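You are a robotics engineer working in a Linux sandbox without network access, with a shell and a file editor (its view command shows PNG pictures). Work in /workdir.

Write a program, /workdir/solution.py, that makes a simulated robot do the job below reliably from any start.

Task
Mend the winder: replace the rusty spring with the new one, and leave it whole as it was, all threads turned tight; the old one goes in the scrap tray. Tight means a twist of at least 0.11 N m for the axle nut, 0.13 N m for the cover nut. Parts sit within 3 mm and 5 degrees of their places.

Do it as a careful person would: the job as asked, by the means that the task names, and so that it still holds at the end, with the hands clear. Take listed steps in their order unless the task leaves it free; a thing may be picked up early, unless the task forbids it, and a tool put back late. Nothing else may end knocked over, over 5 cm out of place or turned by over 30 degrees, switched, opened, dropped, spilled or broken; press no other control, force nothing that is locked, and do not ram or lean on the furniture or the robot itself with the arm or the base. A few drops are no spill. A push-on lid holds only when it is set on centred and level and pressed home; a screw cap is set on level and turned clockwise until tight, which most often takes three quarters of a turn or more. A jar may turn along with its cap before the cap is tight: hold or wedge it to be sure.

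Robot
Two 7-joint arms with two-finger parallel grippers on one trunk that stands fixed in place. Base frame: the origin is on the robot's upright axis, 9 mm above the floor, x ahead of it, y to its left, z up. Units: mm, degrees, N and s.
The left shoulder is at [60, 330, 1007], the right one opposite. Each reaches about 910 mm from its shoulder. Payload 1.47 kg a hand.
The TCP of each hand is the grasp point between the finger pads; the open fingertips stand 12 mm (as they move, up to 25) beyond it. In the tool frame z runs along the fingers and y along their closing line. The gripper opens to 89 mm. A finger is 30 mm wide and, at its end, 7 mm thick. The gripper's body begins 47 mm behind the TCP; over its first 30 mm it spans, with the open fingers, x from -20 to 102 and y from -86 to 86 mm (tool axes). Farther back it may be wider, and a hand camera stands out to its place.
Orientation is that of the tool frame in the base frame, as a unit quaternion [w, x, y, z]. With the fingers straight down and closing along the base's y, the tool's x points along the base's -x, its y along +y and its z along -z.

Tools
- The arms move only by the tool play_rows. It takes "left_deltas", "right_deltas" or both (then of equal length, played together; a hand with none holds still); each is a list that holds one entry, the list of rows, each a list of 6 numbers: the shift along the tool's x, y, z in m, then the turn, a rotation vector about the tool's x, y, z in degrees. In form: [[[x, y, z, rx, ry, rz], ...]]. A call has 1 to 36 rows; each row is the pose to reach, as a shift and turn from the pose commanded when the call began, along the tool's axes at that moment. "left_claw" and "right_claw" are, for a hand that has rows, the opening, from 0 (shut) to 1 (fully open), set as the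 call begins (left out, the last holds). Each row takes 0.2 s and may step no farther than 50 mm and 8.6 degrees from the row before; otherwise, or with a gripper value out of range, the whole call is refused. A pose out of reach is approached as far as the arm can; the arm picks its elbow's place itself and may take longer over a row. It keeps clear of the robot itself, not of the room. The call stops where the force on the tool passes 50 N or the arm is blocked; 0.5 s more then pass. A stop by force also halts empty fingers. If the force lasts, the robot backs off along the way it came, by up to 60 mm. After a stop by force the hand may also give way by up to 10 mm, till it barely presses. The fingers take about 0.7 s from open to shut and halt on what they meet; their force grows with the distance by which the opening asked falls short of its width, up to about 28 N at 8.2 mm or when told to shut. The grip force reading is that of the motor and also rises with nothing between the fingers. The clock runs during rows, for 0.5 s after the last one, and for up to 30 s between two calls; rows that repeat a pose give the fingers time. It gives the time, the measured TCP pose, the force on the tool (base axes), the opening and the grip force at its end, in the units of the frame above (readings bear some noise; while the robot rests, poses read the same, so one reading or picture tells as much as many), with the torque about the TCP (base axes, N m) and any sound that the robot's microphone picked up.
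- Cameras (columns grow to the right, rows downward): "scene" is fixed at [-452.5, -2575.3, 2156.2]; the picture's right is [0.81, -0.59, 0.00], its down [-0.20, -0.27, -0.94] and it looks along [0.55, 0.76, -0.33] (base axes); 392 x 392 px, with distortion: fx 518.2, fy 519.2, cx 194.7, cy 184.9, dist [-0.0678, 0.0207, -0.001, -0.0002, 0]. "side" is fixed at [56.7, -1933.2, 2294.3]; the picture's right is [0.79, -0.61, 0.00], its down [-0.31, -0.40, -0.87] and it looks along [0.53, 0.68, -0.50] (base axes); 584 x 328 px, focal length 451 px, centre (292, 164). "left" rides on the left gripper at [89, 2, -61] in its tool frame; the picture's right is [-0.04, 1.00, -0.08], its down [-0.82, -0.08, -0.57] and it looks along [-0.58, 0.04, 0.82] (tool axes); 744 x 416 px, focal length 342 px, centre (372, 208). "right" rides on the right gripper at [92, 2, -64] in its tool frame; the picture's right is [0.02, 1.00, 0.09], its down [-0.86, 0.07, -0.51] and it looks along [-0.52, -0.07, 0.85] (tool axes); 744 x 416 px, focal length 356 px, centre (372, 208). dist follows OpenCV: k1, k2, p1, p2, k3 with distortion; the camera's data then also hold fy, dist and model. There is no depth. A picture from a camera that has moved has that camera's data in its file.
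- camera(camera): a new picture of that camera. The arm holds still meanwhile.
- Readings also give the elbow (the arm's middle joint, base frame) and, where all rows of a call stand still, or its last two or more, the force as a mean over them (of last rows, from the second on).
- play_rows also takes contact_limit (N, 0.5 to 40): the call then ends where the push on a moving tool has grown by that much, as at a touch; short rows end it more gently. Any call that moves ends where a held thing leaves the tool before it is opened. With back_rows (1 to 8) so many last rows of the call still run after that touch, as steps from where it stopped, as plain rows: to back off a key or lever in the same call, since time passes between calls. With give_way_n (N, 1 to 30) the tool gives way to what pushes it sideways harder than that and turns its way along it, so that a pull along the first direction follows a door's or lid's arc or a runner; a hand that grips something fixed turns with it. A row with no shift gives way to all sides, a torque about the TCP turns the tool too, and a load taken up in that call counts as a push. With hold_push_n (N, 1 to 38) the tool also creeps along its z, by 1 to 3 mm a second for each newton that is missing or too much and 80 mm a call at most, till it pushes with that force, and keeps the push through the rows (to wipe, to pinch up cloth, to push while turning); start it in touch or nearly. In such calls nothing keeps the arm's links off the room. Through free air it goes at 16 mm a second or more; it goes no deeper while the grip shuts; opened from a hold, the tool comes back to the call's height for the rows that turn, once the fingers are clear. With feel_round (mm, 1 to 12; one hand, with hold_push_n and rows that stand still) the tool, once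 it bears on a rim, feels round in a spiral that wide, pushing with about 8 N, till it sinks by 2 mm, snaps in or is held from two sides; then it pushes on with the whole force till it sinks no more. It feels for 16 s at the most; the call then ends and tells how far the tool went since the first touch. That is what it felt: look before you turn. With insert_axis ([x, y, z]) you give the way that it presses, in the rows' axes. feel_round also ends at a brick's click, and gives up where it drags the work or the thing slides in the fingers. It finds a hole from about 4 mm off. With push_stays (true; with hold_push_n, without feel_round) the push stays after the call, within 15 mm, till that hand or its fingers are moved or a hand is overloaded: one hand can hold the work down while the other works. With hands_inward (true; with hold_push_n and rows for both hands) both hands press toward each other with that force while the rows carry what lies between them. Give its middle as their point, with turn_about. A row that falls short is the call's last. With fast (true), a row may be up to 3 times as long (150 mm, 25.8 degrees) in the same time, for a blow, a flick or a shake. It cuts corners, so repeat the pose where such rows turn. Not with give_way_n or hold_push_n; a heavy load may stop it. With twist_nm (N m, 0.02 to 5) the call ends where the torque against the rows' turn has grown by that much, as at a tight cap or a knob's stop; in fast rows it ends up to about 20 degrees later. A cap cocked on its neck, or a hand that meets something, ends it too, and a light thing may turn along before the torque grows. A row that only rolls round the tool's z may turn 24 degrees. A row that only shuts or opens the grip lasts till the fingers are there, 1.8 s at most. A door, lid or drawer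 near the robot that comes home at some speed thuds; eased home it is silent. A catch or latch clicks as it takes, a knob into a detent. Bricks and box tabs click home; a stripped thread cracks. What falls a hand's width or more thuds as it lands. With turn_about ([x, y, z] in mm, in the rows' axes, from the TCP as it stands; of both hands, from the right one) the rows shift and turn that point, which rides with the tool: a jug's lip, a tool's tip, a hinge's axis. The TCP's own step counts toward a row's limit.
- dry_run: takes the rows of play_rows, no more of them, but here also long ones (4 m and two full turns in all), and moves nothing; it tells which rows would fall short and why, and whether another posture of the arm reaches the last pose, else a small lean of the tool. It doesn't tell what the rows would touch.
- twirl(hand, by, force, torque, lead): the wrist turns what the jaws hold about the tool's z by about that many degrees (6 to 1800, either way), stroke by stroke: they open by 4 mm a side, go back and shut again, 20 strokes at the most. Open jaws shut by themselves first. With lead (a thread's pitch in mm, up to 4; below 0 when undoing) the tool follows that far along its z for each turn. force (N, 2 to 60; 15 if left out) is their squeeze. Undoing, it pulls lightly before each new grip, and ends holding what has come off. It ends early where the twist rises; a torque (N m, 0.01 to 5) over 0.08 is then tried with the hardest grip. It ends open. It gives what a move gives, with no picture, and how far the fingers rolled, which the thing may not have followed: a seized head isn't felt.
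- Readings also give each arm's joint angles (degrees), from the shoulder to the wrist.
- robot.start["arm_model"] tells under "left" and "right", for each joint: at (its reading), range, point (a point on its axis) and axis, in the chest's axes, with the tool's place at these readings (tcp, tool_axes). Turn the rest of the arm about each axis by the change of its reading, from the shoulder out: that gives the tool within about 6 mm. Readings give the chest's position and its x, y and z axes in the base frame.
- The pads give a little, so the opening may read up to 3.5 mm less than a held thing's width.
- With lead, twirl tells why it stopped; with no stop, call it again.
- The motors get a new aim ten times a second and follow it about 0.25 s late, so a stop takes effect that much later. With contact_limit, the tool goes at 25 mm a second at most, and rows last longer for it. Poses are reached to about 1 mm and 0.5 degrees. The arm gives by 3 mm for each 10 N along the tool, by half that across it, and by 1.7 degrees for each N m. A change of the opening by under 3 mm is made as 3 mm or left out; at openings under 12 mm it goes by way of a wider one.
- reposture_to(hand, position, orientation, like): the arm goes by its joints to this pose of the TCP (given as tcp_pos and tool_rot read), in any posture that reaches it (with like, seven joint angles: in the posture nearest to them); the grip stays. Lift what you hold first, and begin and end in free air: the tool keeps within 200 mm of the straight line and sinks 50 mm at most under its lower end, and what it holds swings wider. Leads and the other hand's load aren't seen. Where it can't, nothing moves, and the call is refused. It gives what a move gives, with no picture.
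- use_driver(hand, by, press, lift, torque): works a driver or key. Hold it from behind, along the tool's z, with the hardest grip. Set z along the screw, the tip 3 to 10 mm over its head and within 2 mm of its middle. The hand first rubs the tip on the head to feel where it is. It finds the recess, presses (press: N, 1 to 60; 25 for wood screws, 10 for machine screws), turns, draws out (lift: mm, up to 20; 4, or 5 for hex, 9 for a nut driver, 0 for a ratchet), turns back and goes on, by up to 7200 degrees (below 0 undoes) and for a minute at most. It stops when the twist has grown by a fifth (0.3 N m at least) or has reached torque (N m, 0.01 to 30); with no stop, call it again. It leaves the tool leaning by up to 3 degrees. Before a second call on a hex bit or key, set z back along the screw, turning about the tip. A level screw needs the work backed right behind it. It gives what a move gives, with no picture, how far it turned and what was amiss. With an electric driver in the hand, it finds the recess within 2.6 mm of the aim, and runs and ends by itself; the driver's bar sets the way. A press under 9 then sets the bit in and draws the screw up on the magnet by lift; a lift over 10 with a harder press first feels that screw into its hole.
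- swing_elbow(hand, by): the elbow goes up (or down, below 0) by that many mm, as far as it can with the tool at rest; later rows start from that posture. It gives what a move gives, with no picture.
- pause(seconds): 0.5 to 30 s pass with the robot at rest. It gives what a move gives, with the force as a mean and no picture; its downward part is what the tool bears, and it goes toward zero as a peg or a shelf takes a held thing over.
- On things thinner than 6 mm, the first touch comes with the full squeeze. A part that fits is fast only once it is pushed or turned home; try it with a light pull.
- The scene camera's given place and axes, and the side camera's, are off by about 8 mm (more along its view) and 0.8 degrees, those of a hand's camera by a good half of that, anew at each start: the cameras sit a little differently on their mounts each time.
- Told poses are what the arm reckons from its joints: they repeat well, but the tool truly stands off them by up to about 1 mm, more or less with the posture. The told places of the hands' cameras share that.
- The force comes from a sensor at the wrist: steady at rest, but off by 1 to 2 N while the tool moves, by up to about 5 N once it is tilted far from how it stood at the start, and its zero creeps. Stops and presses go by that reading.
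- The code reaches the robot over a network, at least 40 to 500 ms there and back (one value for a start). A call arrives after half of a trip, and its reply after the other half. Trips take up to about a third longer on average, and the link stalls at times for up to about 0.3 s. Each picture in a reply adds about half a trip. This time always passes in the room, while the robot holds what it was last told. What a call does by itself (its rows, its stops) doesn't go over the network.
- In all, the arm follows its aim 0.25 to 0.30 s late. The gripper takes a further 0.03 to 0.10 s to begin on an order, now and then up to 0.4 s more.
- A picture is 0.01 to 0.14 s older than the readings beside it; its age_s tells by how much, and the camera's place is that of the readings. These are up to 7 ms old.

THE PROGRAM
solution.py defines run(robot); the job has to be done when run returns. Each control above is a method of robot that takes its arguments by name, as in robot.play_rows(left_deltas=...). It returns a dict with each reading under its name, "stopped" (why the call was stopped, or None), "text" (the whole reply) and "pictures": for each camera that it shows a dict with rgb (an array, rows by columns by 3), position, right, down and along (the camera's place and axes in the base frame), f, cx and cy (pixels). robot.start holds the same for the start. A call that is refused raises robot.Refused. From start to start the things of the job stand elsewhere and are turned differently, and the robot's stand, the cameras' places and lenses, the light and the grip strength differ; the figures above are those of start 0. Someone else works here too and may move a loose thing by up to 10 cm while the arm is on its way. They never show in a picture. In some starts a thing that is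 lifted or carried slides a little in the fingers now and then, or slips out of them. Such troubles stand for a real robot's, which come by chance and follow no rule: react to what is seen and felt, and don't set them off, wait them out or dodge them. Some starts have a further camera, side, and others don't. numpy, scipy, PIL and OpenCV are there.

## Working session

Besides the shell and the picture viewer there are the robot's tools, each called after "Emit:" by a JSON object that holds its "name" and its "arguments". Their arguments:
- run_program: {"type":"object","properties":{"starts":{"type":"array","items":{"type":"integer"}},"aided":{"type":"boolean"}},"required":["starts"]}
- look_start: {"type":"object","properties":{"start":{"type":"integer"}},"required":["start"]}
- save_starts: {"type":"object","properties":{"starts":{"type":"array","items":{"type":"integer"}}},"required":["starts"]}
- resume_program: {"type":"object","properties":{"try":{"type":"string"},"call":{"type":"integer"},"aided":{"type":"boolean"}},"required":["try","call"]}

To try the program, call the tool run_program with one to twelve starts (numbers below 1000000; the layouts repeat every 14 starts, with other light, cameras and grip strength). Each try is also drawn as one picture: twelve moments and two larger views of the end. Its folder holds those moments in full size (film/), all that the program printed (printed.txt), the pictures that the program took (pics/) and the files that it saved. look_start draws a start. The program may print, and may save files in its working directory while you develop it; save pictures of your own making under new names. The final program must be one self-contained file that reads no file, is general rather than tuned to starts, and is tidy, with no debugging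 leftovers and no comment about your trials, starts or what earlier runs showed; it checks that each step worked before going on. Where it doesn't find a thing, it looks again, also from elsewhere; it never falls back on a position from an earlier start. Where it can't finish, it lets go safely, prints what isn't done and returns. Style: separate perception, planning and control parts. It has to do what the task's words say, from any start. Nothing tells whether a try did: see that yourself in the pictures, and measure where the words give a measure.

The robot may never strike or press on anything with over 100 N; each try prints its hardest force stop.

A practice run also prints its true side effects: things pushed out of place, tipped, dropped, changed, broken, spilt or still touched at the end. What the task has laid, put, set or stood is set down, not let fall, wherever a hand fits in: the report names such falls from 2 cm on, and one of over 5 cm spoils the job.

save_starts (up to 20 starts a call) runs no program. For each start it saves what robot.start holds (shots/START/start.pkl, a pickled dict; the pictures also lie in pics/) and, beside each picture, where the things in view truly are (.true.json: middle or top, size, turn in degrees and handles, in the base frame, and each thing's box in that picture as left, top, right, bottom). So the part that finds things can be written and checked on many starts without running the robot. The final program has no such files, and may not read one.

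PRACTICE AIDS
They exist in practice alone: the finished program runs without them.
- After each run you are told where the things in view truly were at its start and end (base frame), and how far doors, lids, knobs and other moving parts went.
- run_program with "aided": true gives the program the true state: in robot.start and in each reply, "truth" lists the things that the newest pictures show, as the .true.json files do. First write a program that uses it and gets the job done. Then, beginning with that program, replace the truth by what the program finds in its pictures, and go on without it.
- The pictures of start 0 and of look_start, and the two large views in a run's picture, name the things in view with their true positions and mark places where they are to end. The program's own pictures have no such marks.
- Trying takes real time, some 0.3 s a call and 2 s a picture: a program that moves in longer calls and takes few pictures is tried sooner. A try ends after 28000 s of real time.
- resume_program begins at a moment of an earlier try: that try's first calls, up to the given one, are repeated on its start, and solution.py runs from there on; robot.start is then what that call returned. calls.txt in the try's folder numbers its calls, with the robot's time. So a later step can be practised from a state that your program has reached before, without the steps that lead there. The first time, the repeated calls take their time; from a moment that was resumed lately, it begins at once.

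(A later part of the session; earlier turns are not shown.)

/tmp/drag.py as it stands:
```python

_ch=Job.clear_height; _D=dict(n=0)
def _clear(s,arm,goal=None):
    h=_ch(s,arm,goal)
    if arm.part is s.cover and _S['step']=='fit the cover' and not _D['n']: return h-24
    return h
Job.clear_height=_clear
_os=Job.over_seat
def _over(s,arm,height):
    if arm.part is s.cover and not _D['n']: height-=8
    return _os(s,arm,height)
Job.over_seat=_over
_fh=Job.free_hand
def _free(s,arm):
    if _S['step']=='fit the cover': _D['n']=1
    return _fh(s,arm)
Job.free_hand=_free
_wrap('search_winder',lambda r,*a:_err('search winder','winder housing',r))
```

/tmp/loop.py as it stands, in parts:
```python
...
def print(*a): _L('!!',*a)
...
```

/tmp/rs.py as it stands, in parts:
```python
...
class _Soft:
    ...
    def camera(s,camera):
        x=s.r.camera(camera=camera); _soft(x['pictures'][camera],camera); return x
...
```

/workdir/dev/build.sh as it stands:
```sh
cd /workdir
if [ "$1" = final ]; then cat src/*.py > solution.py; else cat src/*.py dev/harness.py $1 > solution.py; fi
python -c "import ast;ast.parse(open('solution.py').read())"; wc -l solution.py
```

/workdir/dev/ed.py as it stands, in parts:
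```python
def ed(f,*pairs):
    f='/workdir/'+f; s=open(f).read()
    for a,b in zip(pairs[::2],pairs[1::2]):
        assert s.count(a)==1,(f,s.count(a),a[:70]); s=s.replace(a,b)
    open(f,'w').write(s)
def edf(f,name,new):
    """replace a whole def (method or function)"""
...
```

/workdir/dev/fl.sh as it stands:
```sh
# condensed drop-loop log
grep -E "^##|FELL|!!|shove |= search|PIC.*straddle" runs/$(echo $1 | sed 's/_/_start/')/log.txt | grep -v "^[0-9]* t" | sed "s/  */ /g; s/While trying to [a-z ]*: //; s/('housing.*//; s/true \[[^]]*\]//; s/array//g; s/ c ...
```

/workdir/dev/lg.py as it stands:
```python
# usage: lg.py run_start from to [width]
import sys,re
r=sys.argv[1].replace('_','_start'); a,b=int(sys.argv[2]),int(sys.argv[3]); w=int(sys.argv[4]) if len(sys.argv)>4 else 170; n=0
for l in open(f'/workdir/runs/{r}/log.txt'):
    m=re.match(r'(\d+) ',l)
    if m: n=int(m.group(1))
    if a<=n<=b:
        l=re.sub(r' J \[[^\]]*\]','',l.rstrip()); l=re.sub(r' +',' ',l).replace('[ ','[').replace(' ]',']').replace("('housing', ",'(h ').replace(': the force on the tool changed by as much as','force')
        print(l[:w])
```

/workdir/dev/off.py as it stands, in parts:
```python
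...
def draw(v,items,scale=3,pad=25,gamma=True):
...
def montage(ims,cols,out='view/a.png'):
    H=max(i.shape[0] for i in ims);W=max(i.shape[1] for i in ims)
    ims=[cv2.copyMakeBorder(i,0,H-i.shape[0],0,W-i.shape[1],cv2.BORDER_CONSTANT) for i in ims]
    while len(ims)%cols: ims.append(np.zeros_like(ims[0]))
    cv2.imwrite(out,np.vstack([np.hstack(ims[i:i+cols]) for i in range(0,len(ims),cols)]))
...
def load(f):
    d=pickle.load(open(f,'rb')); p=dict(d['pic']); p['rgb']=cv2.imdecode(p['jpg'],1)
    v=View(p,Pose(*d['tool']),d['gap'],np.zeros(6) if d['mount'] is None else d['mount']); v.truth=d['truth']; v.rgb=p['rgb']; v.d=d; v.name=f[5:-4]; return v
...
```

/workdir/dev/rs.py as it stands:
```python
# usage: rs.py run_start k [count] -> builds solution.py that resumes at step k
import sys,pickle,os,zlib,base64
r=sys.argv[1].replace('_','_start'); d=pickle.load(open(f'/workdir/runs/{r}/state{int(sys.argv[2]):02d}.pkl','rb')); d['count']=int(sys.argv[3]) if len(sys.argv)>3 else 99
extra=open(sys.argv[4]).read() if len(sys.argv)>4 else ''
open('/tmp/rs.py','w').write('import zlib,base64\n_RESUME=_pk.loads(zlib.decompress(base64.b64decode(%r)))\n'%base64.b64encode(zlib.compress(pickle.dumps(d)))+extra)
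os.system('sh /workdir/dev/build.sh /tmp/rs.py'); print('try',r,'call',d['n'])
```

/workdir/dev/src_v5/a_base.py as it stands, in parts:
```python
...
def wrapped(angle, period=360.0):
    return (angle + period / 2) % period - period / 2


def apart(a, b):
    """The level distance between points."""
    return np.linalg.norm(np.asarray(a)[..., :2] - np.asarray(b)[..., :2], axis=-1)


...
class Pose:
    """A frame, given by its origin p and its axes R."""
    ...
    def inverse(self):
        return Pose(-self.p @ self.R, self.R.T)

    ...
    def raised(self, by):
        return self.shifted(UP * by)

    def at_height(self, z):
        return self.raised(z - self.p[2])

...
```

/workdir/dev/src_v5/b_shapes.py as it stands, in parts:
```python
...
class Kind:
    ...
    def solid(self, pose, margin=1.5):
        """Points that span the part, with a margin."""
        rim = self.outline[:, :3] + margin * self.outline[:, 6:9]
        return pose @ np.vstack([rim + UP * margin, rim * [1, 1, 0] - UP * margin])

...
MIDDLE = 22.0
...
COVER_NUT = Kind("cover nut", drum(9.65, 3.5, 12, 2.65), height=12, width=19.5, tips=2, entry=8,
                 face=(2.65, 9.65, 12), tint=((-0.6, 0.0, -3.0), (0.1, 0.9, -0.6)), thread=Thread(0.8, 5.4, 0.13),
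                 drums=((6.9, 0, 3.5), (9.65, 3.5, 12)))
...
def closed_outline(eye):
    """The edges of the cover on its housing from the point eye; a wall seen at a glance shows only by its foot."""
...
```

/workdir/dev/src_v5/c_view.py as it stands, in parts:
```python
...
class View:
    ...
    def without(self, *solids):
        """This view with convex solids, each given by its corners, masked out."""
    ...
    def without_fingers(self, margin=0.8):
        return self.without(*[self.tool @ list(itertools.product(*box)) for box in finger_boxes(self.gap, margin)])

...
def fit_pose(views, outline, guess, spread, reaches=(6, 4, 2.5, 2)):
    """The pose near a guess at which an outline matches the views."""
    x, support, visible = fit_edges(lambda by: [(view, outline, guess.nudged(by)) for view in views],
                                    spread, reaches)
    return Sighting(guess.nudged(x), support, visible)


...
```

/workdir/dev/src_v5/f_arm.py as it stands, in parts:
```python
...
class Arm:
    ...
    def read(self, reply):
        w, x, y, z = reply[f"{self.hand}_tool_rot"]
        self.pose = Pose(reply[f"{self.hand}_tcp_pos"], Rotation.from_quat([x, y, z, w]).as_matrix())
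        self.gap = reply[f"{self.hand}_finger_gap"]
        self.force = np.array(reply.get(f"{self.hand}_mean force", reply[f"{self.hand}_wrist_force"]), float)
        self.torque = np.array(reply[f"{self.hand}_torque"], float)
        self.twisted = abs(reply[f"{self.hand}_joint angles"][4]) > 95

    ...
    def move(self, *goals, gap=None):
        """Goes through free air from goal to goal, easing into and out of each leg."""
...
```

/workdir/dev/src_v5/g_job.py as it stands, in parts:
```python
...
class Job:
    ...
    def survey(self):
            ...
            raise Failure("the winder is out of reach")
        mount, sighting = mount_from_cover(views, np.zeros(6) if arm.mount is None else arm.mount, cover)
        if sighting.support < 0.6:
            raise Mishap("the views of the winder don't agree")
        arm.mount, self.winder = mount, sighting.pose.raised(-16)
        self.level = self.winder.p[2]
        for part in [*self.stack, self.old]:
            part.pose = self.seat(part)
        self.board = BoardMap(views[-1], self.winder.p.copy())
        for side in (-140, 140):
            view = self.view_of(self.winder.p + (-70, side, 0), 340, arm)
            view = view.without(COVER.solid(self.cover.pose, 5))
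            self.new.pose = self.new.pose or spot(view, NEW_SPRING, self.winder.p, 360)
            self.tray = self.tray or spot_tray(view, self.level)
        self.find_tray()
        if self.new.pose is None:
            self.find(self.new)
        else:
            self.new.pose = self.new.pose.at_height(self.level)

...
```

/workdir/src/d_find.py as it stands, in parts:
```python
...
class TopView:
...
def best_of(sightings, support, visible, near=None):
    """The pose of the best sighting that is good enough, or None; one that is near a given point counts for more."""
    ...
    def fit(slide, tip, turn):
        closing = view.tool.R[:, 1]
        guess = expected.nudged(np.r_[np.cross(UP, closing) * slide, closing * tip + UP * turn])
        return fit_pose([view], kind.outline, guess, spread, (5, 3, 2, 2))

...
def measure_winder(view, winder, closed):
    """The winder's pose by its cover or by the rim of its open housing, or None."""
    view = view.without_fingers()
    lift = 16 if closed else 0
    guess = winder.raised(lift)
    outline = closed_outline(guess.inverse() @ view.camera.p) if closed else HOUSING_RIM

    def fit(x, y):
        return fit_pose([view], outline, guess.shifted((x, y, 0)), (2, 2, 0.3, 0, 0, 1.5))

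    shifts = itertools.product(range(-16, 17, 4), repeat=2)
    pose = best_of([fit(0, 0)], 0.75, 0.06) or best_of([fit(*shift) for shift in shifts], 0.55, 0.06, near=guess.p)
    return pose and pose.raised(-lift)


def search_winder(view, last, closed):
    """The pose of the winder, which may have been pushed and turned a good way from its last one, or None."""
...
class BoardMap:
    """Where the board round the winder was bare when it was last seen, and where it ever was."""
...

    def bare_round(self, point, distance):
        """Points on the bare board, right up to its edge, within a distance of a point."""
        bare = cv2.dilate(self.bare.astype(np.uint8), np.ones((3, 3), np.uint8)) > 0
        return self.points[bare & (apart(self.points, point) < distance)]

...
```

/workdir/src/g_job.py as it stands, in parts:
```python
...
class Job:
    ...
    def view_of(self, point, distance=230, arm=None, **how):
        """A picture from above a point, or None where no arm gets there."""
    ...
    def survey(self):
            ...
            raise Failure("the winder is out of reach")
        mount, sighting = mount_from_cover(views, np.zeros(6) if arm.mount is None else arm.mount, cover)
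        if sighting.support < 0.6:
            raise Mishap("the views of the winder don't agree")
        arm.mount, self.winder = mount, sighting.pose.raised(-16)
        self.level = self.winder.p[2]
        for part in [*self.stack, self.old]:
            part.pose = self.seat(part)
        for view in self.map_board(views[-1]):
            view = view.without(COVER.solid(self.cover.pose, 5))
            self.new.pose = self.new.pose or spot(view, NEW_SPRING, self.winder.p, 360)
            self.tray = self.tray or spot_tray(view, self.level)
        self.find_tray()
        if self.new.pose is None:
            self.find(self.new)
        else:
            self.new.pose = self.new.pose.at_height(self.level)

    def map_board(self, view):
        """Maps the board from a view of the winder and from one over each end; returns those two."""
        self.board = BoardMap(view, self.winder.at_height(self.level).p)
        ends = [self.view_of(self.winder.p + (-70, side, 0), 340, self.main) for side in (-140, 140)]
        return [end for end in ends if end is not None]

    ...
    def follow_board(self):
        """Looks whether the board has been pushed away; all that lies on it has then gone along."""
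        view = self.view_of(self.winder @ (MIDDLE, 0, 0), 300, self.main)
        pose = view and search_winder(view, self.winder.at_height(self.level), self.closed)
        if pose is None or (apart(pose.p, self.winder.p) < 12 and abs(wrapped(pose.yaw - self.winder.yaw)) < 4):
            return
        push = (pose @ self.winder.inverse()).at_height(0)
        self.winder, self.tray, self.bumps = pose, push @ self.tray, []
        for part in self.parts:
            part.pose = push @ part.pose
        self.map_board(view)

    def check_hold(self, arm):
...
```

Emit:
{"name": "run_program", "arguments": {"starts": [8004,8001,8002,8003], "aided": true}}

```text
start 8004: the program ran to its end; ended at 1099 s after 589 calls; force stops 0; side effects: none; picture: runs/074_start8004/film.png
truly, at the start (base frame, mm): new spring middle [792.0, -5.0, 742.0], turned -175.0 degrees; winder cover middle [728.0, 117.0, 773.0], turned -95.0 degrees; cover nut middle [692.0, 183.0, 781.0], turned 130.0 degrees; cover nut middle [764.0, 52.0, 782.0], turned 47.0 degrees; winder scrap top [678.0, -137.0, 740.0], turned -5.0 degrees; winder work board middle [688.0, 121.0, 733.0], turned -95.0 degrees; winder housing middle [728.0, 117.0, 761.0], turned -95.0 degrees
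truly, at the end (base frame, mm): new spring middle [717.0, 38.0, 746.0], turned 178.0 degrees; winder cover middle [713.0, 17.0, 773.0], turned -96.0 degrees; cover nut middle [680.0, 83.0, 781.0], turned -98.0 degrees; cover nut middle [747.0, -50.0, 781.0], turned -122.0 degrees; rusty spring middle [657.0, -237.0, 746.0], turned -88.0 degrees; winder scrap top [657.0, -237.0, 740.0], turned -7.0 degrees; scrap tray middle [657.0, -237.0, 748.0], turned -7.0 degrees; winder work board middle [674.0, 20.0, 733.0], turned -96.0 degrees; winder housing middle [714.0, 16.0, 761.0], turned -96.0 degrees
[t1099 c589] The winder is mended and the rusty spring is in the scrap tray.

start 8001: the program ran to its end; ended at 1802 s after 926 calls; force stops 0; side effects: none; picture: runs/074_start8001/film.png
truly, at the start (base frame, mm): new spring middle [725.0, -87.0, 748.0], turned 164.0 degrees; winder cover middle [708.0, 65.0, 779.0], turned -83.0 degrees; cover nut middle [660.0, 122.0, 788.0], turned -34.0 degrees; cover nut middle [756.0, 9.0, 787.0], turned -83.0 degrees; winder scrap top [752.0, -179.0, 746.0], turned 12.0 degrees; winder work board middle [669.0, 61.0, 739.0], turned -83.0 degrees; scrap tray middle [752.0, -179.0, 754.0], turned 12.0 degrees; winder housing middle [708.0, 65.0, 767.0], turned -83.0 degrees
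truly, at the end (base frame, mm): new spring middle [709.0, -14.0, 752.0], turned 162.0 degrees; winder cover middle [710.0, -36.0, 779.0], turned -86.0 degrees; cover nut middle [665.0, 22.0, 791.0], turned 170.0 degrees; rusty spring middle [745.0, -280.0, 752.0], turned -80.0 degrees; winder scrap top [745.0, -281.0, 746.0], turned 10.0 degrees; winder housing middle [710.0, -36.0, 767.0], turned -86.0 degrees; winder work board middle [671.0, -40.0, 739.0], turned -85.0 degrees; scrap tray middle [745.0, -281.0, 754.0], turned 10.0 degrees; shutter winder leaflet middle [1015.0, 3.0, 859.0], turned -77.0 degrees
raise SystemError('too long')
                                                                    ^^^^^^^^^^^^^^^^^^^^^^^^^^^^^
SystemError: too long

start 8002: the program ran to its end; ended at 1168 s after 634 calls; force stops 0; side effects: none; picture: runs/074_start8002/film.png
truly, at the start (base frame, mm): new spring middle [766.0, 14.0, 748.0], turned 176.0 degrees; winder cover middle [736.0, 135.0, 780.0], turned -94.0 degrees; cover nut middle [699.0, 200.0, 788.0], turned -58.0 degrees; cover nut middle [773.0, 71.0, 788.0], turned -92.0 degrees; winder scrap top [685.0, -117.0, 746.0], turned 164.0 degrees; scrap tray middle [685.0, -117.0, 754.0], turned 164.0 degrees; winder work board middle [696.0, 138.0, 739.0], turned -94.0 degrees; winder housing middle [736.0, 135.0, 767.0], turned -94.0 degrees
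truly, at the end (base frame, mm): new spring middle [736.0, 55.0, 752.0], turned -159.0 degrees; strap reel middle [736.0, 55.0, 771.0], turned -95.0 degrees; winder cover middle [740.0, 328.0, 768.0], turned -94.0 degrees; cover nut middle [605.0, 169.0, 748.0], turned 92.0 degrees; cover nut middle [613.0, -30.0, 748.0], turned 137.0 degrees; rusty spring middle [675.0, -216.0, 752.0], turned -107.0 degrees; winder scrap top [675.0, -216.0, 746.0], turned 163.0 degrees; scrap tray middle [675.0, -216.0, 754.0], turned 163.0 degrees; winder work board middle [694.0, 38.0, 739.0], turned -96.0 degrees; winder housing middle [733.0, 33.0, 767.0], turned -96.0 degrees
[t1166 c633] Stopping: could not fit the cover.
[t1168 c634] Not done: fit the cover; fit the cover nut; fit the cover nut; see tha

start 8003: the program ran to its end; ended at 1201 s after 659 calls; force stops 0; side effects: none; picture: runs/074_start8003/film.png
truly, at the start (base frame, mm): new spring middle [624.0, 75.0, 752.0], turned -121.0 degrees; winder cover middle [745.0, 123.0, 784.0], turned -83.0 degrees; cover nut middle [697.0, 180.0, 792.0], turned 61.0 degrees; cover nut middle [793.0, 66.0, 791.0], turned 52.0 degrees; winder scrap top [744.0, -140.0, 750.0], turned 168.0 degrees; scrap tray middle [744.0, -140.0, 758.0], turned 168.0 degrees
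truly, at the end (base frame, mm): new spring middle [754.0, 46.0, 756.0], turned -166.0 degrees; strap reel middle [754.0, 46.0, 775.0], turned -89.0 degrees; winder cover middle [719.0, 319.0, 772.0], turned -91.0 degrees; cover nut middle [629.0, 159.0, 752.0], turned -158.0 degrees; cover nut middle [629.0, -170.0, 752.0], turned -61.0 degrees; rusty spring middle [746.0, -238.0, 756.0], turned -149.0 degrees; winder scrap top [746.0, -238.0, 750.0], turned 166.0 degrees; scrap tray middle [746.0, -238.0, 758.0], turned 166.0 degrees; winder work board middle [716.0, 21.0, 743.0], turned -85.0 degrees; winder housing middle [756.0, 24.0, 771.0], turned -85.0 degrees
[t1198 c658] Stopping: could not fit the cover.
[t1201 c659] Not done: fit the cover; fit the cover nut; fit the cover nut; see tha
```

```bash
cd /workdir && for s in 8004 8001 8002 8003; do echo "== $s"; sh dev/fl.sh 074_$s 1500 | tail -n +13; echo; done
```

```text
== 8004
## 11 fit the cover call 326 ;330 PIC v042 str ;!! a move fell short. ; = search winder winder housing [714.7 37.1 734.5] y-96.1 l0.0  y-96 tilt 0 ERR [-0.6 -0.8 -1.5] ; = search cover [627.2 363.4 741.1] y-94.8 l3.9  y-95 tilt 4 ERR [-0.8 1.5 -0.4] ;356 PIC v049 str ;371 PIC v051 str ;
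## 12 fit the cover nut call 386 ;390 PIC v055 str ;
## 13 fit the cover nut call 497 ;501 PIC v059 str ;
## 14 see that the rusty spring is still in the tray call 585 ;!! The winder is mended and the rusty spring is in the scrap tray. ;

== 8001
## 11 fit the cover call 332 ;336 PIC v042 str ;!! a move fell short. ; = search winder winder housing [712.4 -13.6 741.1] y-84.7 l0.0  y-85 tilt 0 ERR [0.4 0.5 -0.9] ; = search cover [566.5 282.5 747.3] y-83.8 l3.9  y-84 tilt 4 ERR [-0.2 1.6 0.8] ;361 PIC v049 str ;376 PIC v051 str ;
## 12 fit the cover nut call 391 ;397 PIC v055 str ;!! the winder is not where it was. ; = search winder winder housing [713. -13.9 741.1] y-84.6 l0.0  y-85 tilt 0 ERR [0.9 0.2 -0.9] ; = search cover nut [604.4 -108.3 743.2] y-44.2 l0.0  y-152 tilt 0 ERR [0.4 0.7 1.2] ;420 PIC v061 str ;!! the cover nut does not come tight. ; = search winder winder housing [711. -12.7 741.1] y-84.8 l0.0  y-85 tilt 0 ERR [-1.1 1.4 -0.9] ; = search cover nut [766.5 -135.7 739.2] y-84.6 l0.0  y-143 tilt 180 ERR [0.5 1.3 -2.8] ;450 PIC v067 str ;!! the cover nut lies the other way up. ; = search winder winder housing [710.9 -12.9 741.1] y-84.8 l0.0  y-85 tilt 0 ERR [-1.2 1.2 -0.9] ; = search^ cover nut [766.3 -135.8 742.8] y-84.6 l0.0  y-143 tilt 180 ERR [0.3 1.2 0.8] ;464 PIC v071 str ;478 PIC v073 str ;!! the cover nut stood on its head. ; = search winder winder housing [711.2 -12.8 741.1] y-84.8 l0.0  y-85 tilt 0 ERR [-0.9 1.3 -0.9] ;(none x6)  = search_ cover nut [546.1 131.9 742.1] y-20.0 l90.0  y69 tilt 90 ERR [0.1 0.9 -2.9] ; shove plan_righting (([575.1, 124.1, 780.3]), 'y-105 l0', ([-40.6, 10.9, 0. ])) ;!! the cover nut lay on its side. ; = search winder winder housing [711. -12.9 741.1] y-84.8 l0.0  y-85 tilt 0 ERR [-1.1 1.2 -0.9] ; = search cover nut [530.6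 136.1 741.2] y-20.0 l0.0  y7 tilt 0 ERR [0.6 0.1 -0.8] ;513 PIC v083 str ;!! the winder is not where it was. ; = search winder winder housing [711. -12.5 741.1] y-84.7 l0.0  y-85 tilt 0 ERR [-1.1 1.5 -0.9] ; = search cover nut [589.
## 13 fit the cover nut call 905 ;909 PIC v137 str ;

== 8002
## 11 fit the cover call 313 ;317 PIC v042 str ;!! a move fell short. ; = search winder winder housing [735.2 55.8 741. ] y-95.6 l0.0  y-96 tilt 0 ERR [-0.1 0.9 -1. ] ; = search cover [737.7 335.4 745.6] y-94.5 l2.9  y-94 tilt 3 ERR [0.2 1.5 -0.9] ;343 PIC v049 str ;!! there is no room for the cover. ; = search winder winder housing [735.4 56.1 741. ] y-95.6 l0.0  y-96 tilt 0 ERR [0.1 1.2 -1. ] ; = search cover [737.4 337.3 745.7] y-94.6 l2.8  y-94 tilt 3 ERR [-0.2 1.3 -0.8] ;363 PIC v054 str ;!! there is no room for the cover. ; = search winder winder housing [735.6 56.2 741. ] y-95.6 l0.0  y-96 tilt 0 ERR [0.3 1.3 -1. ] ; = search cover [737.8 338.1 746.3] y-94.6 l3.0  y-94 tilt 3 ERR [0.3 1.2 -0.2] ;383 PIC v059 str ;!! there is no room for the cover. ; = search winder winder housing [735.7 55.8 741. ] y-95.6 l0.0  y-96 tilt 0 ERR [0.4 0.9 -1. ] ; = search cover [737.9 339.3 745.8] y-94.5 l2.8  y-94 tilt 3 ERR [-0.6 1.3 -0.7] ;403 PIC v064 str ;!! there is no room for the cover. ; = search winder winder housing [735.7 56. 741. ] y-95.6 l0.0  y-96 tilt 0 ERR [0.4 1.1 -1. ] ; = search cover [738. 340.8 745.9] y-94.5 l2.9  y-94 tilt 3 ERR [-0.6 0.9 -0.6] ;423 PIC v069 str ;!! there is no room for the cover. ; = search winder winder housing [735.6 55.9 741. ] y-95.6 l0.0  y-96 tilt 0 ERR [0.3 1. -1. ] ; = search cover [738.3 342.8 746.3] y-94.4 l3.0  y-94 tilt 3 ERR [-0.2 1.9 -0.2] ;443 PIC v074 str ;!! there is no room for the cover. ; = search winder winder housing [735.6 56

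== 8003
## 11 fit the cover call 339 ;343 PIC v047 str ;!! a move fell short. ; = search winder winder housing [754.2 45.6 745.9] y-85.1 l0.0  y-85 tilt 0 ERR [0.1 -0.3 -0.1] ; = search cover [715.7 318.2 750.3] y-90.9 l2.5  y-91 tilt 3 ERR [-0.7 1.2 0.8] ;368 PIC v054 str ;!! there is no room for the cover. ; = search winder winder housing [753.9 45.7 745.9] y-85.1 l0.0  y-85 tilt 0 ERR [-0.2 -0.2 -0.1] ; = search cover [716.3 319.9 750.9] y-91.0 l2.6  y-91 tilt 3 ERR [-0.1 0.9 1.4] ;388 PIC v059 str ;!! there is no room for the cover. ; = search winder winder housing [753.9 45.7 745.9] y-85.1 l0.0  y-85 tilt 0 ERR [-0.1 -0.2 -0.1] ; = search cover [715.9 322. 750.4] y-91.0 l2.5  y-91 tilt 3 ERR [-0.4 1. 0.9] ;408 PIC v064 str ;!! there is no room for the cover. ; = search winder winder housing [754. 45.7 745.9] y-85.1 l0.0  y-85 tilt 0 ERR [-0.1 -0.2 -0.1] ; = search cover [716.4 324.2 750.4] y-91.0 l2.5  y-91 tilt 3 ERR [0.1 1.2 0.9] ;428 PIC v069 str ;!! there is no room for the cover. ; = search winder winder housing [753.7 45.7 745.9] y-85.1 l0.0  y-85 tilt 0 ERR [-0.4 -0.2 -0.1] ; = search cover [716.4 325.6 750.6] y-90.6 l2.6  y-91 tilt 3 ERR [0. 0.6 1.1] ;448 PIC v074 str ;!! there is no room for the cover. ; = search winder winder housing [754.2 45.5 745.9] y-85.1 l0.0  y-85 tilt 0 ERR [0.1 -0.4 -0.1] ; = search cover [717.1 326.8 751. ] y-90.7 l2.7  y-91 tilt 3 ERR [-0.3 0.8 1.5] ;468 PIC v079 str ;!! there is no room for the cover. ; = search winder winder housing [754.2 
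```

```bash
cd /workdir && python dev/lg.py 074_8001 384 442 150 | grep -v "^[0-9]* t.*\(relieve\|grip<close\)" | head -70; grep -c "!!" runs/074_start8001/log.txt; grep "!!" runs/074_start8001/log.txt | sort | uniq -c
```

```text
384 t737 L move<put_on<install [709.8 -14.3 826.2] y5.4 l14.8 g41.9 F [-0.4 0.1 -0.8] Tz0.03
385 t738 L move<put_on<install [710.2 -14.4 824.3] y5.4 l14.8 g41.9 F [-0.3 0.1 -0.9] Tz0.02
386 t741 L slide<lower<put_on [710.4 -14.7 810.] y5.4 l14.9 g41.9 F [-0.2 0.1 0.2] Tz0.04 STOP 8 force was asked; the comman
387 t742 L grip<stand_off<put_on [710.4 -14.7 810.] y5.4 l14.9 g64.5 F [-0.1 0.1 -0.1] Tz0.03
388 t744 L stand_off<put_on<install [710.3 -14.7 815.] y5.4 l14.9 g64.5 F [-0.2 0.2 -0.2] Tz0.02
389 t745 L move<put_on<install [710.2 -14.2 833.9] y5.4 l14.9 g64.5 F [-0.3 0.2 -0.5] Tz0.01
390 t747 L move<go<view_of [650.7 -108.7 887.3] y-35.8 l19.9 g88.7 F [-0.3 0. -0.2] Tz0.04
391 PIC v053 view_of<view_of_seat<check_home (h [714.0, -36.0, 767.0], -85.0, 0)
 = winder winder housing [713.2 -14. 740.9] y-84.7 l0.0 true [712.1 -14.1 742.] y-85 tilt 0 ERR [1.1 0.1 -1.1]
 = rise -0.0 cover [713.2 -14. 756.9] y-84.7 l0.0 true [713.1 -14.1 757.5] y-85 tilt 0 ERR [0.1 0.1 -0.6]
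## 12 fit the cover nut call 391 t 747.0 cpu 11
392 t751 L move<rest<go [620.7 330.6 977.8] y-0.3 l0.4 g88.7 F [-0.2 -0.1 0.] Tz0.03
393 t753 R move<go<view_of [566.5 -222.7 876.5] y11.3 l20.0 g88.7 F [-1.1 0.3 -0.8] Tz-0.04
394 PIC v054 view_of<find<install (h [714.0, -36.0, 767.0], -85.0, 0)
 = spot8 z741 cover nut [586. -221.5 741.1] y0.0 l0.0 true [586. -223. 742.] y-108 tilt 0 ERR [-0. 1.5 -0.9]
 grip L 40 y5 t40 room65.0
 grip L 40 y5 t40 room65.0
395 t756 R move<rest<go [620.4 -330.9 976.9] y0.1 l0.1 g88.7 F [0. -0.4 0.] Tz-0.01
396 t761 L move<go<straddle [577.8 -222.1 816.9] y5.1 l40.0 g28.8 F [-0.3 -0.2 0.1] Tz0.04
397 PIC v055 straddle<pick<pick_loose (h [714.0, -36.0, 767.0], -85.0, 0)
 = spot10 z741 cover nut [586.4 -222.1 741.1] y0.0 l0.0 true [586. -223. 742.] y-108 tilt 0 ERR [0.4 0.9 -0.9]
 = measure cover nut [586.4 -222.1 741.1] y0.0 l0.0 true [586. -223. 742.] y-108 tilt 0 ERR [0.4 0.9 -0.9]
398 t762 L move<straddle<pick [578.5 -223. 809.3] y5.1 l40.0 g28.8 F [-0.1 0.1 -0.1] Tz0.02
399 t765 L slide<straddle<pick [577.5 -223. 771.6] y5.1 l40.0 g28.8 F [-0.4 -0.4 -0.1] Tz0.06
402 t769 L slide<draw_up<pick [577.8 -222.6 781.6] y5.4 l40.0 g18.3 F [-0.5 0. -0.6] Tz0.03
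403 t773 L move<go<put_on [753.9 -89.1 829.3] y-31.0 l40.2 g18.3 F [-0.6 -0.2 -0.4] Tz0.07
404 PIC v056 check_hold<put_on<install (h [714.0, -36.0, 767.0], -85.0, 0)
 = held cover nut [761.4 -93.3 798.8] y-36.3 l0.3 true [761. -93. 799.] y-144 tilt 0 ERR [0.4 -0.3 -0.2]
 = expected cover nut [761.4 -93.5 798.2] y-36.3 l0.3 true [761. -93. 799.] y-144 tilt 0 ERR [0.4 -0.5 -0.8]
 = winder winder housing None true [712.1 -14.1 742.] y-85 tilt 0
!! While trying to fit the cover nut: the winder is not where it was.
 spot cover nut [604.4 -109.6 741.1]
405 t776 L move<go<lay_down [597.3 -104. 837.3] y-38.7 l40.1 g18.3 F [-0.3 -0.1 -0.1] Tz0.04
406 t780 L slide<lay_down<park [597.8 -104.4 772.] y-38.8 l40.1 g18.3 F [-0.5 -0.5 0.4] Tz0.09 STOP 19 force was asked; the comma
407 t782 L grip<release<lay_down [597.8 -104.4 772.] y-38.8 l40.1 g28.8 F [-0.5 -0.3 0.1] Tz0.10
408 t783 L move<release<lay_down [597.1 -104.5 834.3] y-38.8 l40.1 g28.8 F [-0.5 -0.2 -0.3] Tz0.07
409 t785 L move<go<view_of [676. -29.8 951.5] y-29.0 l20.0 g88.7 F [-0.4 -0.3 -0.3] Tz0.04
410 PIC v057 view_of<follow_board (h [714.0, -36.0, 767.0], -85.0, 0)
 = search winder winder housing [713. -13.9 741.1] y-84.6 l0.0 true [712.1 -14.1 742.] y-85 tilt 0 ERR [0.9 0.2 -0.9]
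411 t789 L move<rest<go [620.4 331.3 977.6] y-0.3 l0.3 g88.7 F [-0.4 -0.2 0.1] Tz0.02
412 t792 R move<go<view_of [583.3 -112.5 876.6] y21.8 l20.1 g88.7 F [-1.3 0. -0.8] Tz-0.05
413 PIC v058 view_of<find<install (h [714.0, -36.0, 767.0], -85.0, 0)
414 t795 R move<rest<go [620.1 -330.4 977.6] y0.3 l0.2 g88.7 F [0.1 -0.9 0.] Tz0.00
415 t798 L move<go<view_of [564.4 -21.5 881.5] y-33.6 l19.8 g88.7 F [-0.8 0. 0.1] Tz0.05
416 PIC v059 view_of<find<install (h [714.0, -36.0, 767.0], -85.0, 0)
 = search cover nut [604.4 -108.3 743.2] y-44.2 l0.0 true [604. -109. 742.] y-152 tilt 0 ERR [0.4 0.7 1.2]
417 t801 L move<go<view_of [699.4 24.2 910.5] y-24.7 l20.1 g88.7 F [-0.7 0. -0.2] Tz0.04
418 PIC v060 view_of<view_of_seat<install (h [714.0, -36.0, 767.0], -85.0, 0)
 = winder winder housing [713.3 -13.6 741.] y-84.7 l0.0 true [712.1 -14.1 742.] y-85 tilt 0 ERR [1.2 0.5 -1.]
 grip L 40 y5 t40 room28.9
 grip L 40 y5 t40 room28.9
419 t804 L move<go<straddle [596.3 -109.4 817.5] y5.2 l39.9 g28.8 F [-0.4 0. -0.3] Tz0.02
420 PIC v061 straddle<pick<pick_loose (h [714.0, -36.0, 767.0], -85.0, 0)
 = spot10 z741 cover nut [604.6 -109.2 741.1] y0.0 l0.0 true [604. -109. 742.] y-152 tilt 0 ERR [0.6 -0.2 -0.9]
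 = measure cover nut [604.6 -109.2 741.1] y0.0 l0.0 true [604. -109. 742.] y-152 tilt 0 ERR [0.6 -0.2 -0.9]
421 t805 L move<straddle<pick [595.8 -109.7 809.4] y5.2 l39.9 g28.8 F [-0.7 0.2 -0.4] Tz0.00
422 t808 L slide<straddle<pick [596.9 -110.2 771.8] y5.2 l39.9 g28.8 F [-0.4 0. -0.1] Tz0.03
425 t812 L slide<draw_up<pick [596.9 -110. 781.7] y5.2 l39.9 g18.3 F [-0.6 -0.1 -0.3] Tz0.03
426 t815 L move<go<put_on [755.4 -89.2 829.4] y-31.3 l40.1 g18.3 F [-0.4 0.2 -0.1] Tz0.03
427 PIC v062 check_hold<put_on<install (h [714.0, -36.0, 767.0], -85.0, 0)
 = held cover nut [762.6 -92.9 799.] y-36.4 l0.3 true [762. -93. 799.] y171 tilt 0 ERR [0.6 0.1 -0.]
 = expected cover nut [762.4 -93. 798.4] y-36.4 l0.3 true [762. -93. 799.] y171 tilt 0 ERR [0.4 0. -0.6]
 = winder winder housing [713.8 -21.6 741.1] y-84.6 l0.0 true [712.1 -14.1 742.] y-85 tilt 0 ERR [1.7 -7.5 -0.9]
428 t817 L move<put_on<install [756. -97.5 823.2] y-31.3 l40.1 g18.3 F [-0.6 -0.1 0.] Tz0.06
429 t818 L move<put_on<install [755.7 -97.5 821.2] y-31.6 l40.1 g18.3 F [-0.7 0. -0.1] Tz0.06
430 t824 L press<put_on<install [756.4 -102.6 813.5] y-31.8 l40.4 g18.3 F [-0.1 -0.3 4.3] Tz0.04 STOP 5 : it sank and bears again, or is held from two
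431 t825 L grip<stand_off<put_on [756.1 -102.3 813.6] y-31.8 l40.4 g41.5 F [-0.4 -0.1 0.2] Tz0.06
432 t827 L stand_off<put_on<install [756. -102.1 818.5] y-31.7 l40.4 g41.5 F [-0.5 0. -0.1] Tz0.05
433 t828 L move<screw<put_on [755.2 -96.9 811.2] y-31.8 l40.4 g41.5 F [-0.7 -0.2 -0.1] Tz0.07
434 t830 L swing<screw<put_on [754.2 -102.2 810.6] y8.5 l40.3 g26.7 F [-0.5 0.1 -0.2] Tz0.00
15
      3 !! While trying to fit the cover nut: the cover nut does not come tight.
      3 !! While trying to fit the cover nut: the cover nut lay on its side.
      3 !! While trying to fit the cover nut: the cover nut lies the other way up.
      3 !! While trying to fit the cover nut: the cover nut stood on its head.
      2 !! While trying to fit the cover nut: the winder is not where it was.
      1 !! While trying to fit the cover: a move fell short.
```

```bash
cd /workdir && cat > /tmp/q.py <<'E'
exec(open('/workdir/dev/off.py').read())
ims=[]
for n in (56,62):
    v=load(f'runs/074_start8001/v{n:03d}.pkl'); W=Pose(*v.d['winder']); g=W.raised(16)
    vv=v.without(COVER_NUT.solid(v.tool@Pose(*v.d['hold']))).without_fingers()
    o=closed_outline(g.inverse()@v.camera.p); s=fit_pose([vv],o,g,(2,2,.3,0,0,1.5)); print(s.support,s.visible,s.pose.p-g.p, g.inverse()@v.camera.p)
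    ims.append(draw(vv,[(o,g)],1,900))
montage(ims,2)
E
python /tmp/q.py
```

```text
0.9090909090909091 0.05555555555555555 [ 0.1  -0.64  0.  ] [ 91.98  53.29 173.69]
0.9 0.050505050505050504 [-0.06 -0.96  0.  ] [ 92.49  55.06 173.67]
```

View /workdir/view/a.png

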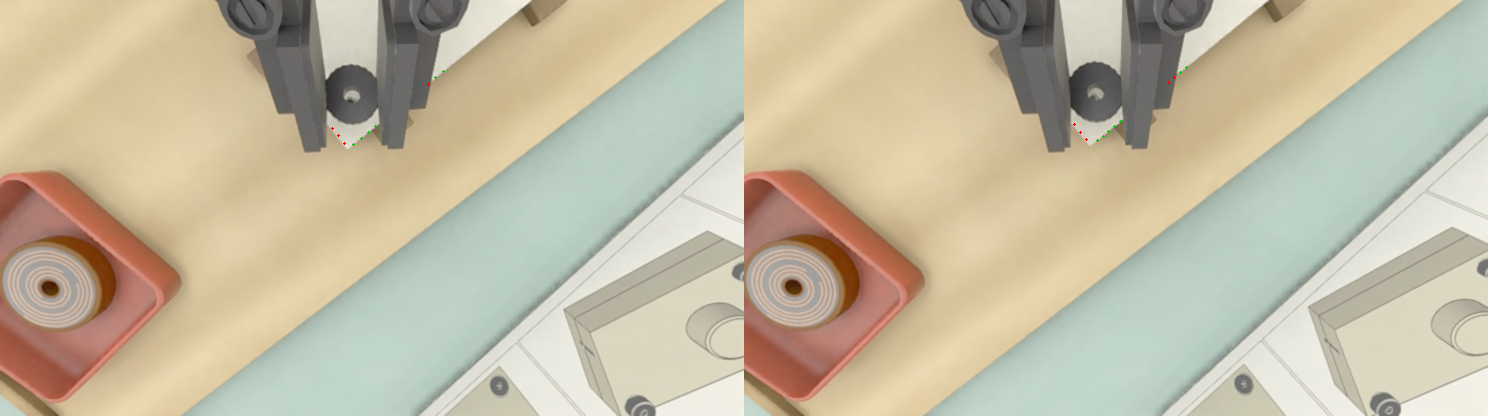

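```bash
cd /workdir && cat > /tmp/q.py <<'E'
exec(open('/workdir/dev/off.py').read())
rows=[]
for f in sorted(glob.glob('runs/0[2-6]*/v*.pkl')):
    d=pickle.load(open(f,'rb'))
    if d.get('part')!='cover nut' or 'check_hold' not in d['who'] or not d.get('winder'): continue
    v=load(f); W=Pose(*v.d['winder']); g=W.raised(16)
    vv=v.without(COVER_NUT.solid(v.tool@Pose(*v.d['hold']))).without_fingers()
    o=closed_outline(g.inverse()@v.camera.p); s=fit_pose([vv],o,g,(2,2,.3,0,0,1.5))
    rows.append((s.visible,s.support,apart(s.pose.p,g.p),v.tool.lean,v.name))
rows.sort(); print(len(rows))
for r in rows[:16]: print('%.3f %.2f %.1f l%.0f %s'%r)
rows.sort(key=lambda r:r[1])
for r in rows[:10]: print('%.3f %.2f %.1f l%.0f %s'%r)
E
python /tmp/q.py
```

```text
113
0.116 1.00 0.5 l35 028_start205/v043
0.131 0.81 0.5 l30 032_start203/v049
0.131 0.96 0.3 l35 032_start219/v043
0.140 0.82 0.2 l25 036_start245/v045
0.157 1.00 1.0 l35 026_start37/v014
0.161 0.88 0.7 l35 026_start9/v014
0.161 0.94 2.6 l35 026_start23/v014
0.166 1.00 0.4 l36 026_start23/v020
0.166 1.00 0.8 l35 026_start23/v026
0.170 0.82 1.1 l25 028_start208/v045
0.170 0.85 0.5 l30 026_start1/v020
0.171 0.88 1.6 l35 026_start9/v026
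0.174 1.00 1.4 l25 032_start217/v045
0.175 0.77 0.5 l30 056_start5013/v077
0.175 0.80 0.8 l30 026_start1/v026
0.175 0.94 0.4 l30 026_start1/v014
0.903 0.65 0.7 l0 028_start209/v049
0.190 0.66 0.8 l30 057_start5013/v057
0.180 0.67 0.8 l25 028_start203/v045
0.897 0.68 1.2 l1 057_start15/v051
0.682 0.73 0.2 l0 057_start213/v053
0.680 0.73 0.2 l1 036_start230/v049
0.769 0.75 0.1 l0 057_start30/v067
0.867 0.75 0.8 l0 032_start218/v049
0.847 0.75 0.7 l0 057_start220/v067
0.639 0.77 0.2 l0 032_start216/v047
```

```bash
cd /workdir && cat > /tmp/e.py <<'E'
import sys; sys.path.insert(0,'/workdir/dev')
from ed import *
ed('src/d_find.py','best_of([fit(0, 0)], 0.75, 0.06)','best_of([fit(0, 0)], 0.75, 0.03)',
'''    def bare_round(self, point, distance):''','''    def move(self, push):
        """Redraws the map for a board that has been shifted and turned."""
        cells = ((push.inverse() @ self.points - self.points[0, 0])[..., :2] / self.CELL).astype(np.float32)
        self.bare, self.wood = (cv2.remap(layer.astype(np.uint8), cells, None, cv2.INTER_NEAREST) > 0
                                for layer in (self.bare, self.wood))

    def bare_round(self, point, distance):''')
edf('src/g_job.py','map_board','')
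ed('src/g_job.py','''        for view in self.map_board(views[-1]):
''','''        self.board = BoardMap(views[-1], self.winder.p.copy())
        for side in (-140, 140):
            view = self.view_of(self.winder.p + (-70, side, 0), 340, arm) or views[-1]
''','''        self.map_board(view)
''','''        self.board.move(push)
''')
E
python /tmp/e.py; grep -n "def follow_board" -A 14 src/g_job.py; grep -n "def view_of(" -A 14 src/g_job.py
```

```text
274:    def follow_board(self):
275-        """Looks whether the board has been pushed away; all that lies on it has then gone along."""
276-        view = self.view_of(self.winder @ (MIDDLE, 0, 0), 300, self.main)
277-        pose = view and search_winder(view, self.winder.at_height(self.level), self.closed)
278-        if pose is None or (apart(pose.p, self.winder.p) < 12 and abs(wrapped(pose.yaw - self.winder.yaw)) < 4):
279-            return
280-        push = (pose @ self.winder.inverse()).at_height(0)
281-        self.winder, self.tray, self.bumps = pose, push @ self.tray, []
282-        for part in self.parts:
283-            part.pose = push @ part.pose
284-        self.board.move(push)
285-
286-    def check_hold(self, arm):
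287-        """Sees how the part lies in the hand; returns the view, with the part masked out."""
288-        kind = arm.part.kind
117:    def view_of(self, point, distance=230, arm=None, **how):
118-        """A picture from above a point, or None where no arm gets there."""
119-        nearest = min(self.arms, key=lambda one: apart(point, one.reach.shoulder) - 110 * (one is self.main))
120-        arm = arm or nearest
121-        goal = arm.reach.viewpoint(arm.lens, point, distance, **how)
122-        if goal is None:
123-            return None
124-        self.go(arm, goal, OPEN)
125-        view = arm.look()
126-        if self.board is not None:
127-            self.board.update(view)
128-        return view
129-
130-    # ---- finding things
131-
```

```bash
cd /workdir && cat > /tmp/e.py <<'E'
import sys; sys.path.insert(0,'/workdir/dev')
from ed import *
edf('src/g_job.py','follow_board','''
    def follow_board(self):
        """Looks whether the board has been pushed away; all that lies on it has then gone along."""
        board = copy.deepcopy(self.board)
        view = self.view_of(self.winder @ (MIDDLE, 0, 0), 300, self.main)
        pose = view and search_winder(view, self.winder.at_height(self.level), self.closed)
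        if pose is None or (apart(pose.p, self.winder.p) < 12 and abs(wrapped(pose.yaw - self.winder.yaw)) < 4):
            return
        push = (pose @ self.winder.inverse()).at_height(0)
        board.move(push)
        self.board, self.winder, self.tray, self.bumps = board, pose, push @ self.tray, []
        for part in self.parts:
            part.pose = push @ part.pose
''')
E
python /tmp/e.py; cat dev/rm.sh; python dev/rs.py 074_8002 11 99 /tmp/drag.py
```

```text
# usage: rm.sh run_start step count part_index "x,y,z"  -> resume in the middle of a step (give the call yourself)
cd /workdir; cat > /tmp/rm.py <<END
_restore0=_restore
def _restore(j,d):
    _restore0(j,d); _S['tmax']=4000
    for a in j.arms: a.read(j.robot.r.pause(seconds=0.5)); a.aim=a.pose
    p=j.parts[$4]; p.pose=Pose(($5)); p.astray=True
END
python dev/rs.py $1 $2 $3 /tmp/rm.py
2220 solution.py
try 074_start8002 call 313
```

Emit:
{"name": "resume_program", "arguments": {"try": "074_start8002", "call": 313, "aided": true}}

```text
start 8002: the program ran to its end; ended at 1157 s after 329 calls; force stops 0; side effects: none; picture: runs/075_start8002/film.png
truly, at the start (base frame, mm): new spring middle [766.0, 14.0, 748.0], turned 176.0 degrees; winder cover middle [736.0, 135.0, 780.0], turned -94.0 degrees; cover nut middle [699.0, 200.0, 788.0], turned -58.0 degrees; cover nut middle [773.0, 71.0, 788.0], turned -92.0 degrees; winder scrap top [685.0, -117.0, 746.0], turned 164.0 degrees; scrap tray middle [685.0, -117.0, 754.0], turned 164.0 degrees; winder work board middle [696.0, 138.0, 739.0], turned -94.0 degrees; winder housing middle [736.0, 135.0, 767.0], turned -94.0 degrees
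truly, at the end (base frame, mm): new spring middle [735.0, 56.0, 752.0], turned -157.0 degrees; winder cover middle [732.0, 33.0, 780.0], turned -96.0 degrees; cover nut middle [698.0, 99.0, 787.0], turned 81.0 degrees; cover nut middle [768.0, -32.0, 787.0], turned 95.0 degrees; rusty spring middle [675.0, -216.0, 752.0], turned -107.0 degrees; winder scrap top [675.0, -216.0, 746.0], turned 163.0 degrees; scrap tray middle [675.0, -216.0, 754.0], turned 163.0 degrees; winder work board middle [693.0, 38.0, 739.0], turned -95.0 degrees; winder housing middle [733.0, 34.0, 767.0], turned -96.0 degrees
[t1158 c642] The winder is mended and the rusty spring is in the scrap tray.
```

```bash
cd /workdir && sh dev/fl.sh 075_8002 900; python dev/rs.py 074_8001 11 99 /tmp/drag.py
```

```text
## 11 fit the cover call 313 ;317 PIC v002 str ;!! a move fell short. ; = search winder winder housing [734. 56.7 741. ] y-95.6 l0.0  y-95 tilt 0 ERR [0.1 0.7 -1. ] ; = search cover [739.8 161.1 756. ] y-95.6 l16.4  y-96 tilt 17 ERR [-0.5 -6.8 -6.5] ;335 PIC v006 str ;!! there is no room for the cover. ; = search winder winder housing [734.2 56.9 741. ] y-95.6 l0.0  y-95 tilt 0 ERR [0.3 1. -1. ] ; = search cover [738.4 150.7 760.5] y-96.0 l21.3  y-96 tilt 21 ERR [-0.9 -9.2 -8. ] ;353 PIC v010 str ;!! there is no room for the cover. ; = search winder winder housing [734.5 56.4 741. ] y-95.6 l0.0  y-95 tilt 0 ERR [0.6 0.5 -1. ] ; = search cover [736.4 141.1 760.2] y-95.4 l21.3  y-95 tilt 21 ERR [-0.5 -8.8 -8.3] ;371 PIC v014 str ;386 PIC v016 str ;
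## 12 fit the cover nut call 401 ;405 PIC v020 str ;
## 13 fit the cover nut call 580 ;584 PIC v024 str ;
## 14 see that the rusty spring is still in the tray call 638 ;!! The winder is mended and the rusty spring is in the scrap tray. ;
2220 solution.py
try 074_start8001 call 332
```

Emit:
{"name": "resume_program", "arguments": {"try": "074_start8001", "call": 332, "aided": true}}

```text
start 8001: the program ran to its end; ended at 1336 s after 386 calls; force stops 0; side effects: none; picture: runs/076_start8001/film.png
truly, at the start (base frame, mm): new spring middle [725.0, -87.0, 748.0], turned 164.0 degrees; winder cover middle [708.0, 65.0, 779.0], turned -83.0 degrees; cover nut middle [660.0, 122.0, 788.0], turned -34.0 degrees; cover nut middle [756.0, 9.0, 787.0], turned -83.0 degrees; winder scrap top [752.0, -179.0, 746.0], turned 12.0 degrees; winder work board middle [669.0, 61.0, 739.0], turned -83.0 degrees; scrap tray middle [752.0, -179.0, 754.0], turned 12.0 degrees; winder housing middle [708.0, 65.0, 767.0], turned -83.0 degrees
truly, at the end (base frame, mm): new spring middle [706.0, -17.0, 752.0], turned 158.0 degrees; winder cover middle [706.0, -38.0, 779.0], turned -86.0 degrees; cover nut middle [662.0, 21.0, 787.0], turned 89.0 degrees; cover nut middle [752.0, -98.0, 787.0], turned -165.0 degrees; rusty spring middle [736.0, -283.0, 752.0], turned -81.0 degrees; winder scrap top [737.0, -284.0, 746.0], turned 9.0 degrees; scrap tray middle [737.0, -284.0, 754.0], turned 9.0 degrees; winder work board middle [667.0, -42.0, 739.0], turned -86.0 degrees; winder housing middle [707.0, -39.0, 767.0], turned -86.0 degrees
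[t1336 c718] The winder is mended and the rusty spring is in the scrap tray.
```

```bash
cd /workdir && sh dev/fl.sh 076_8001 900
```

```text
## 11 fit the cover call 332 ;336 PIC v002 str ;!! a move fell short. ; = search winder winder housing [712.3 -13.8 741.1] y-84.6 l0.0  y-85 tilt 0 ERR [0.2 1.3 -0.9] ; = search cover [566.4 282.5 747.5] y-83.8 l4.0  y-84 tilt 4 ERR [0.7 1.6 1. ] ;358 PIC v007 str ;373 PIC v009 str ;
## 12 fit the cover nut call 388 ;394 PIC v013 str ;!! a move fell short. ; = search winder winder housing [705.4 -16.2 741.1] y-85.9 l0.0  y-86 tilt 0 ERR [-0.1 0.8 -0.9] ; = search cover nut [753. -97.9 783. ] y-84.9 l0.0  y-84 tilt 0 ERR [0. 0.1 -1. ] ;567 PIC v018 str ;
## 13 fit the cover nut call 651 ;655 PIC v021 str ;
## 14 see that the rusty spring is still in the tray call 714 ;!! The winder is mended and the rusty spring is in the scrap tray. ;
```

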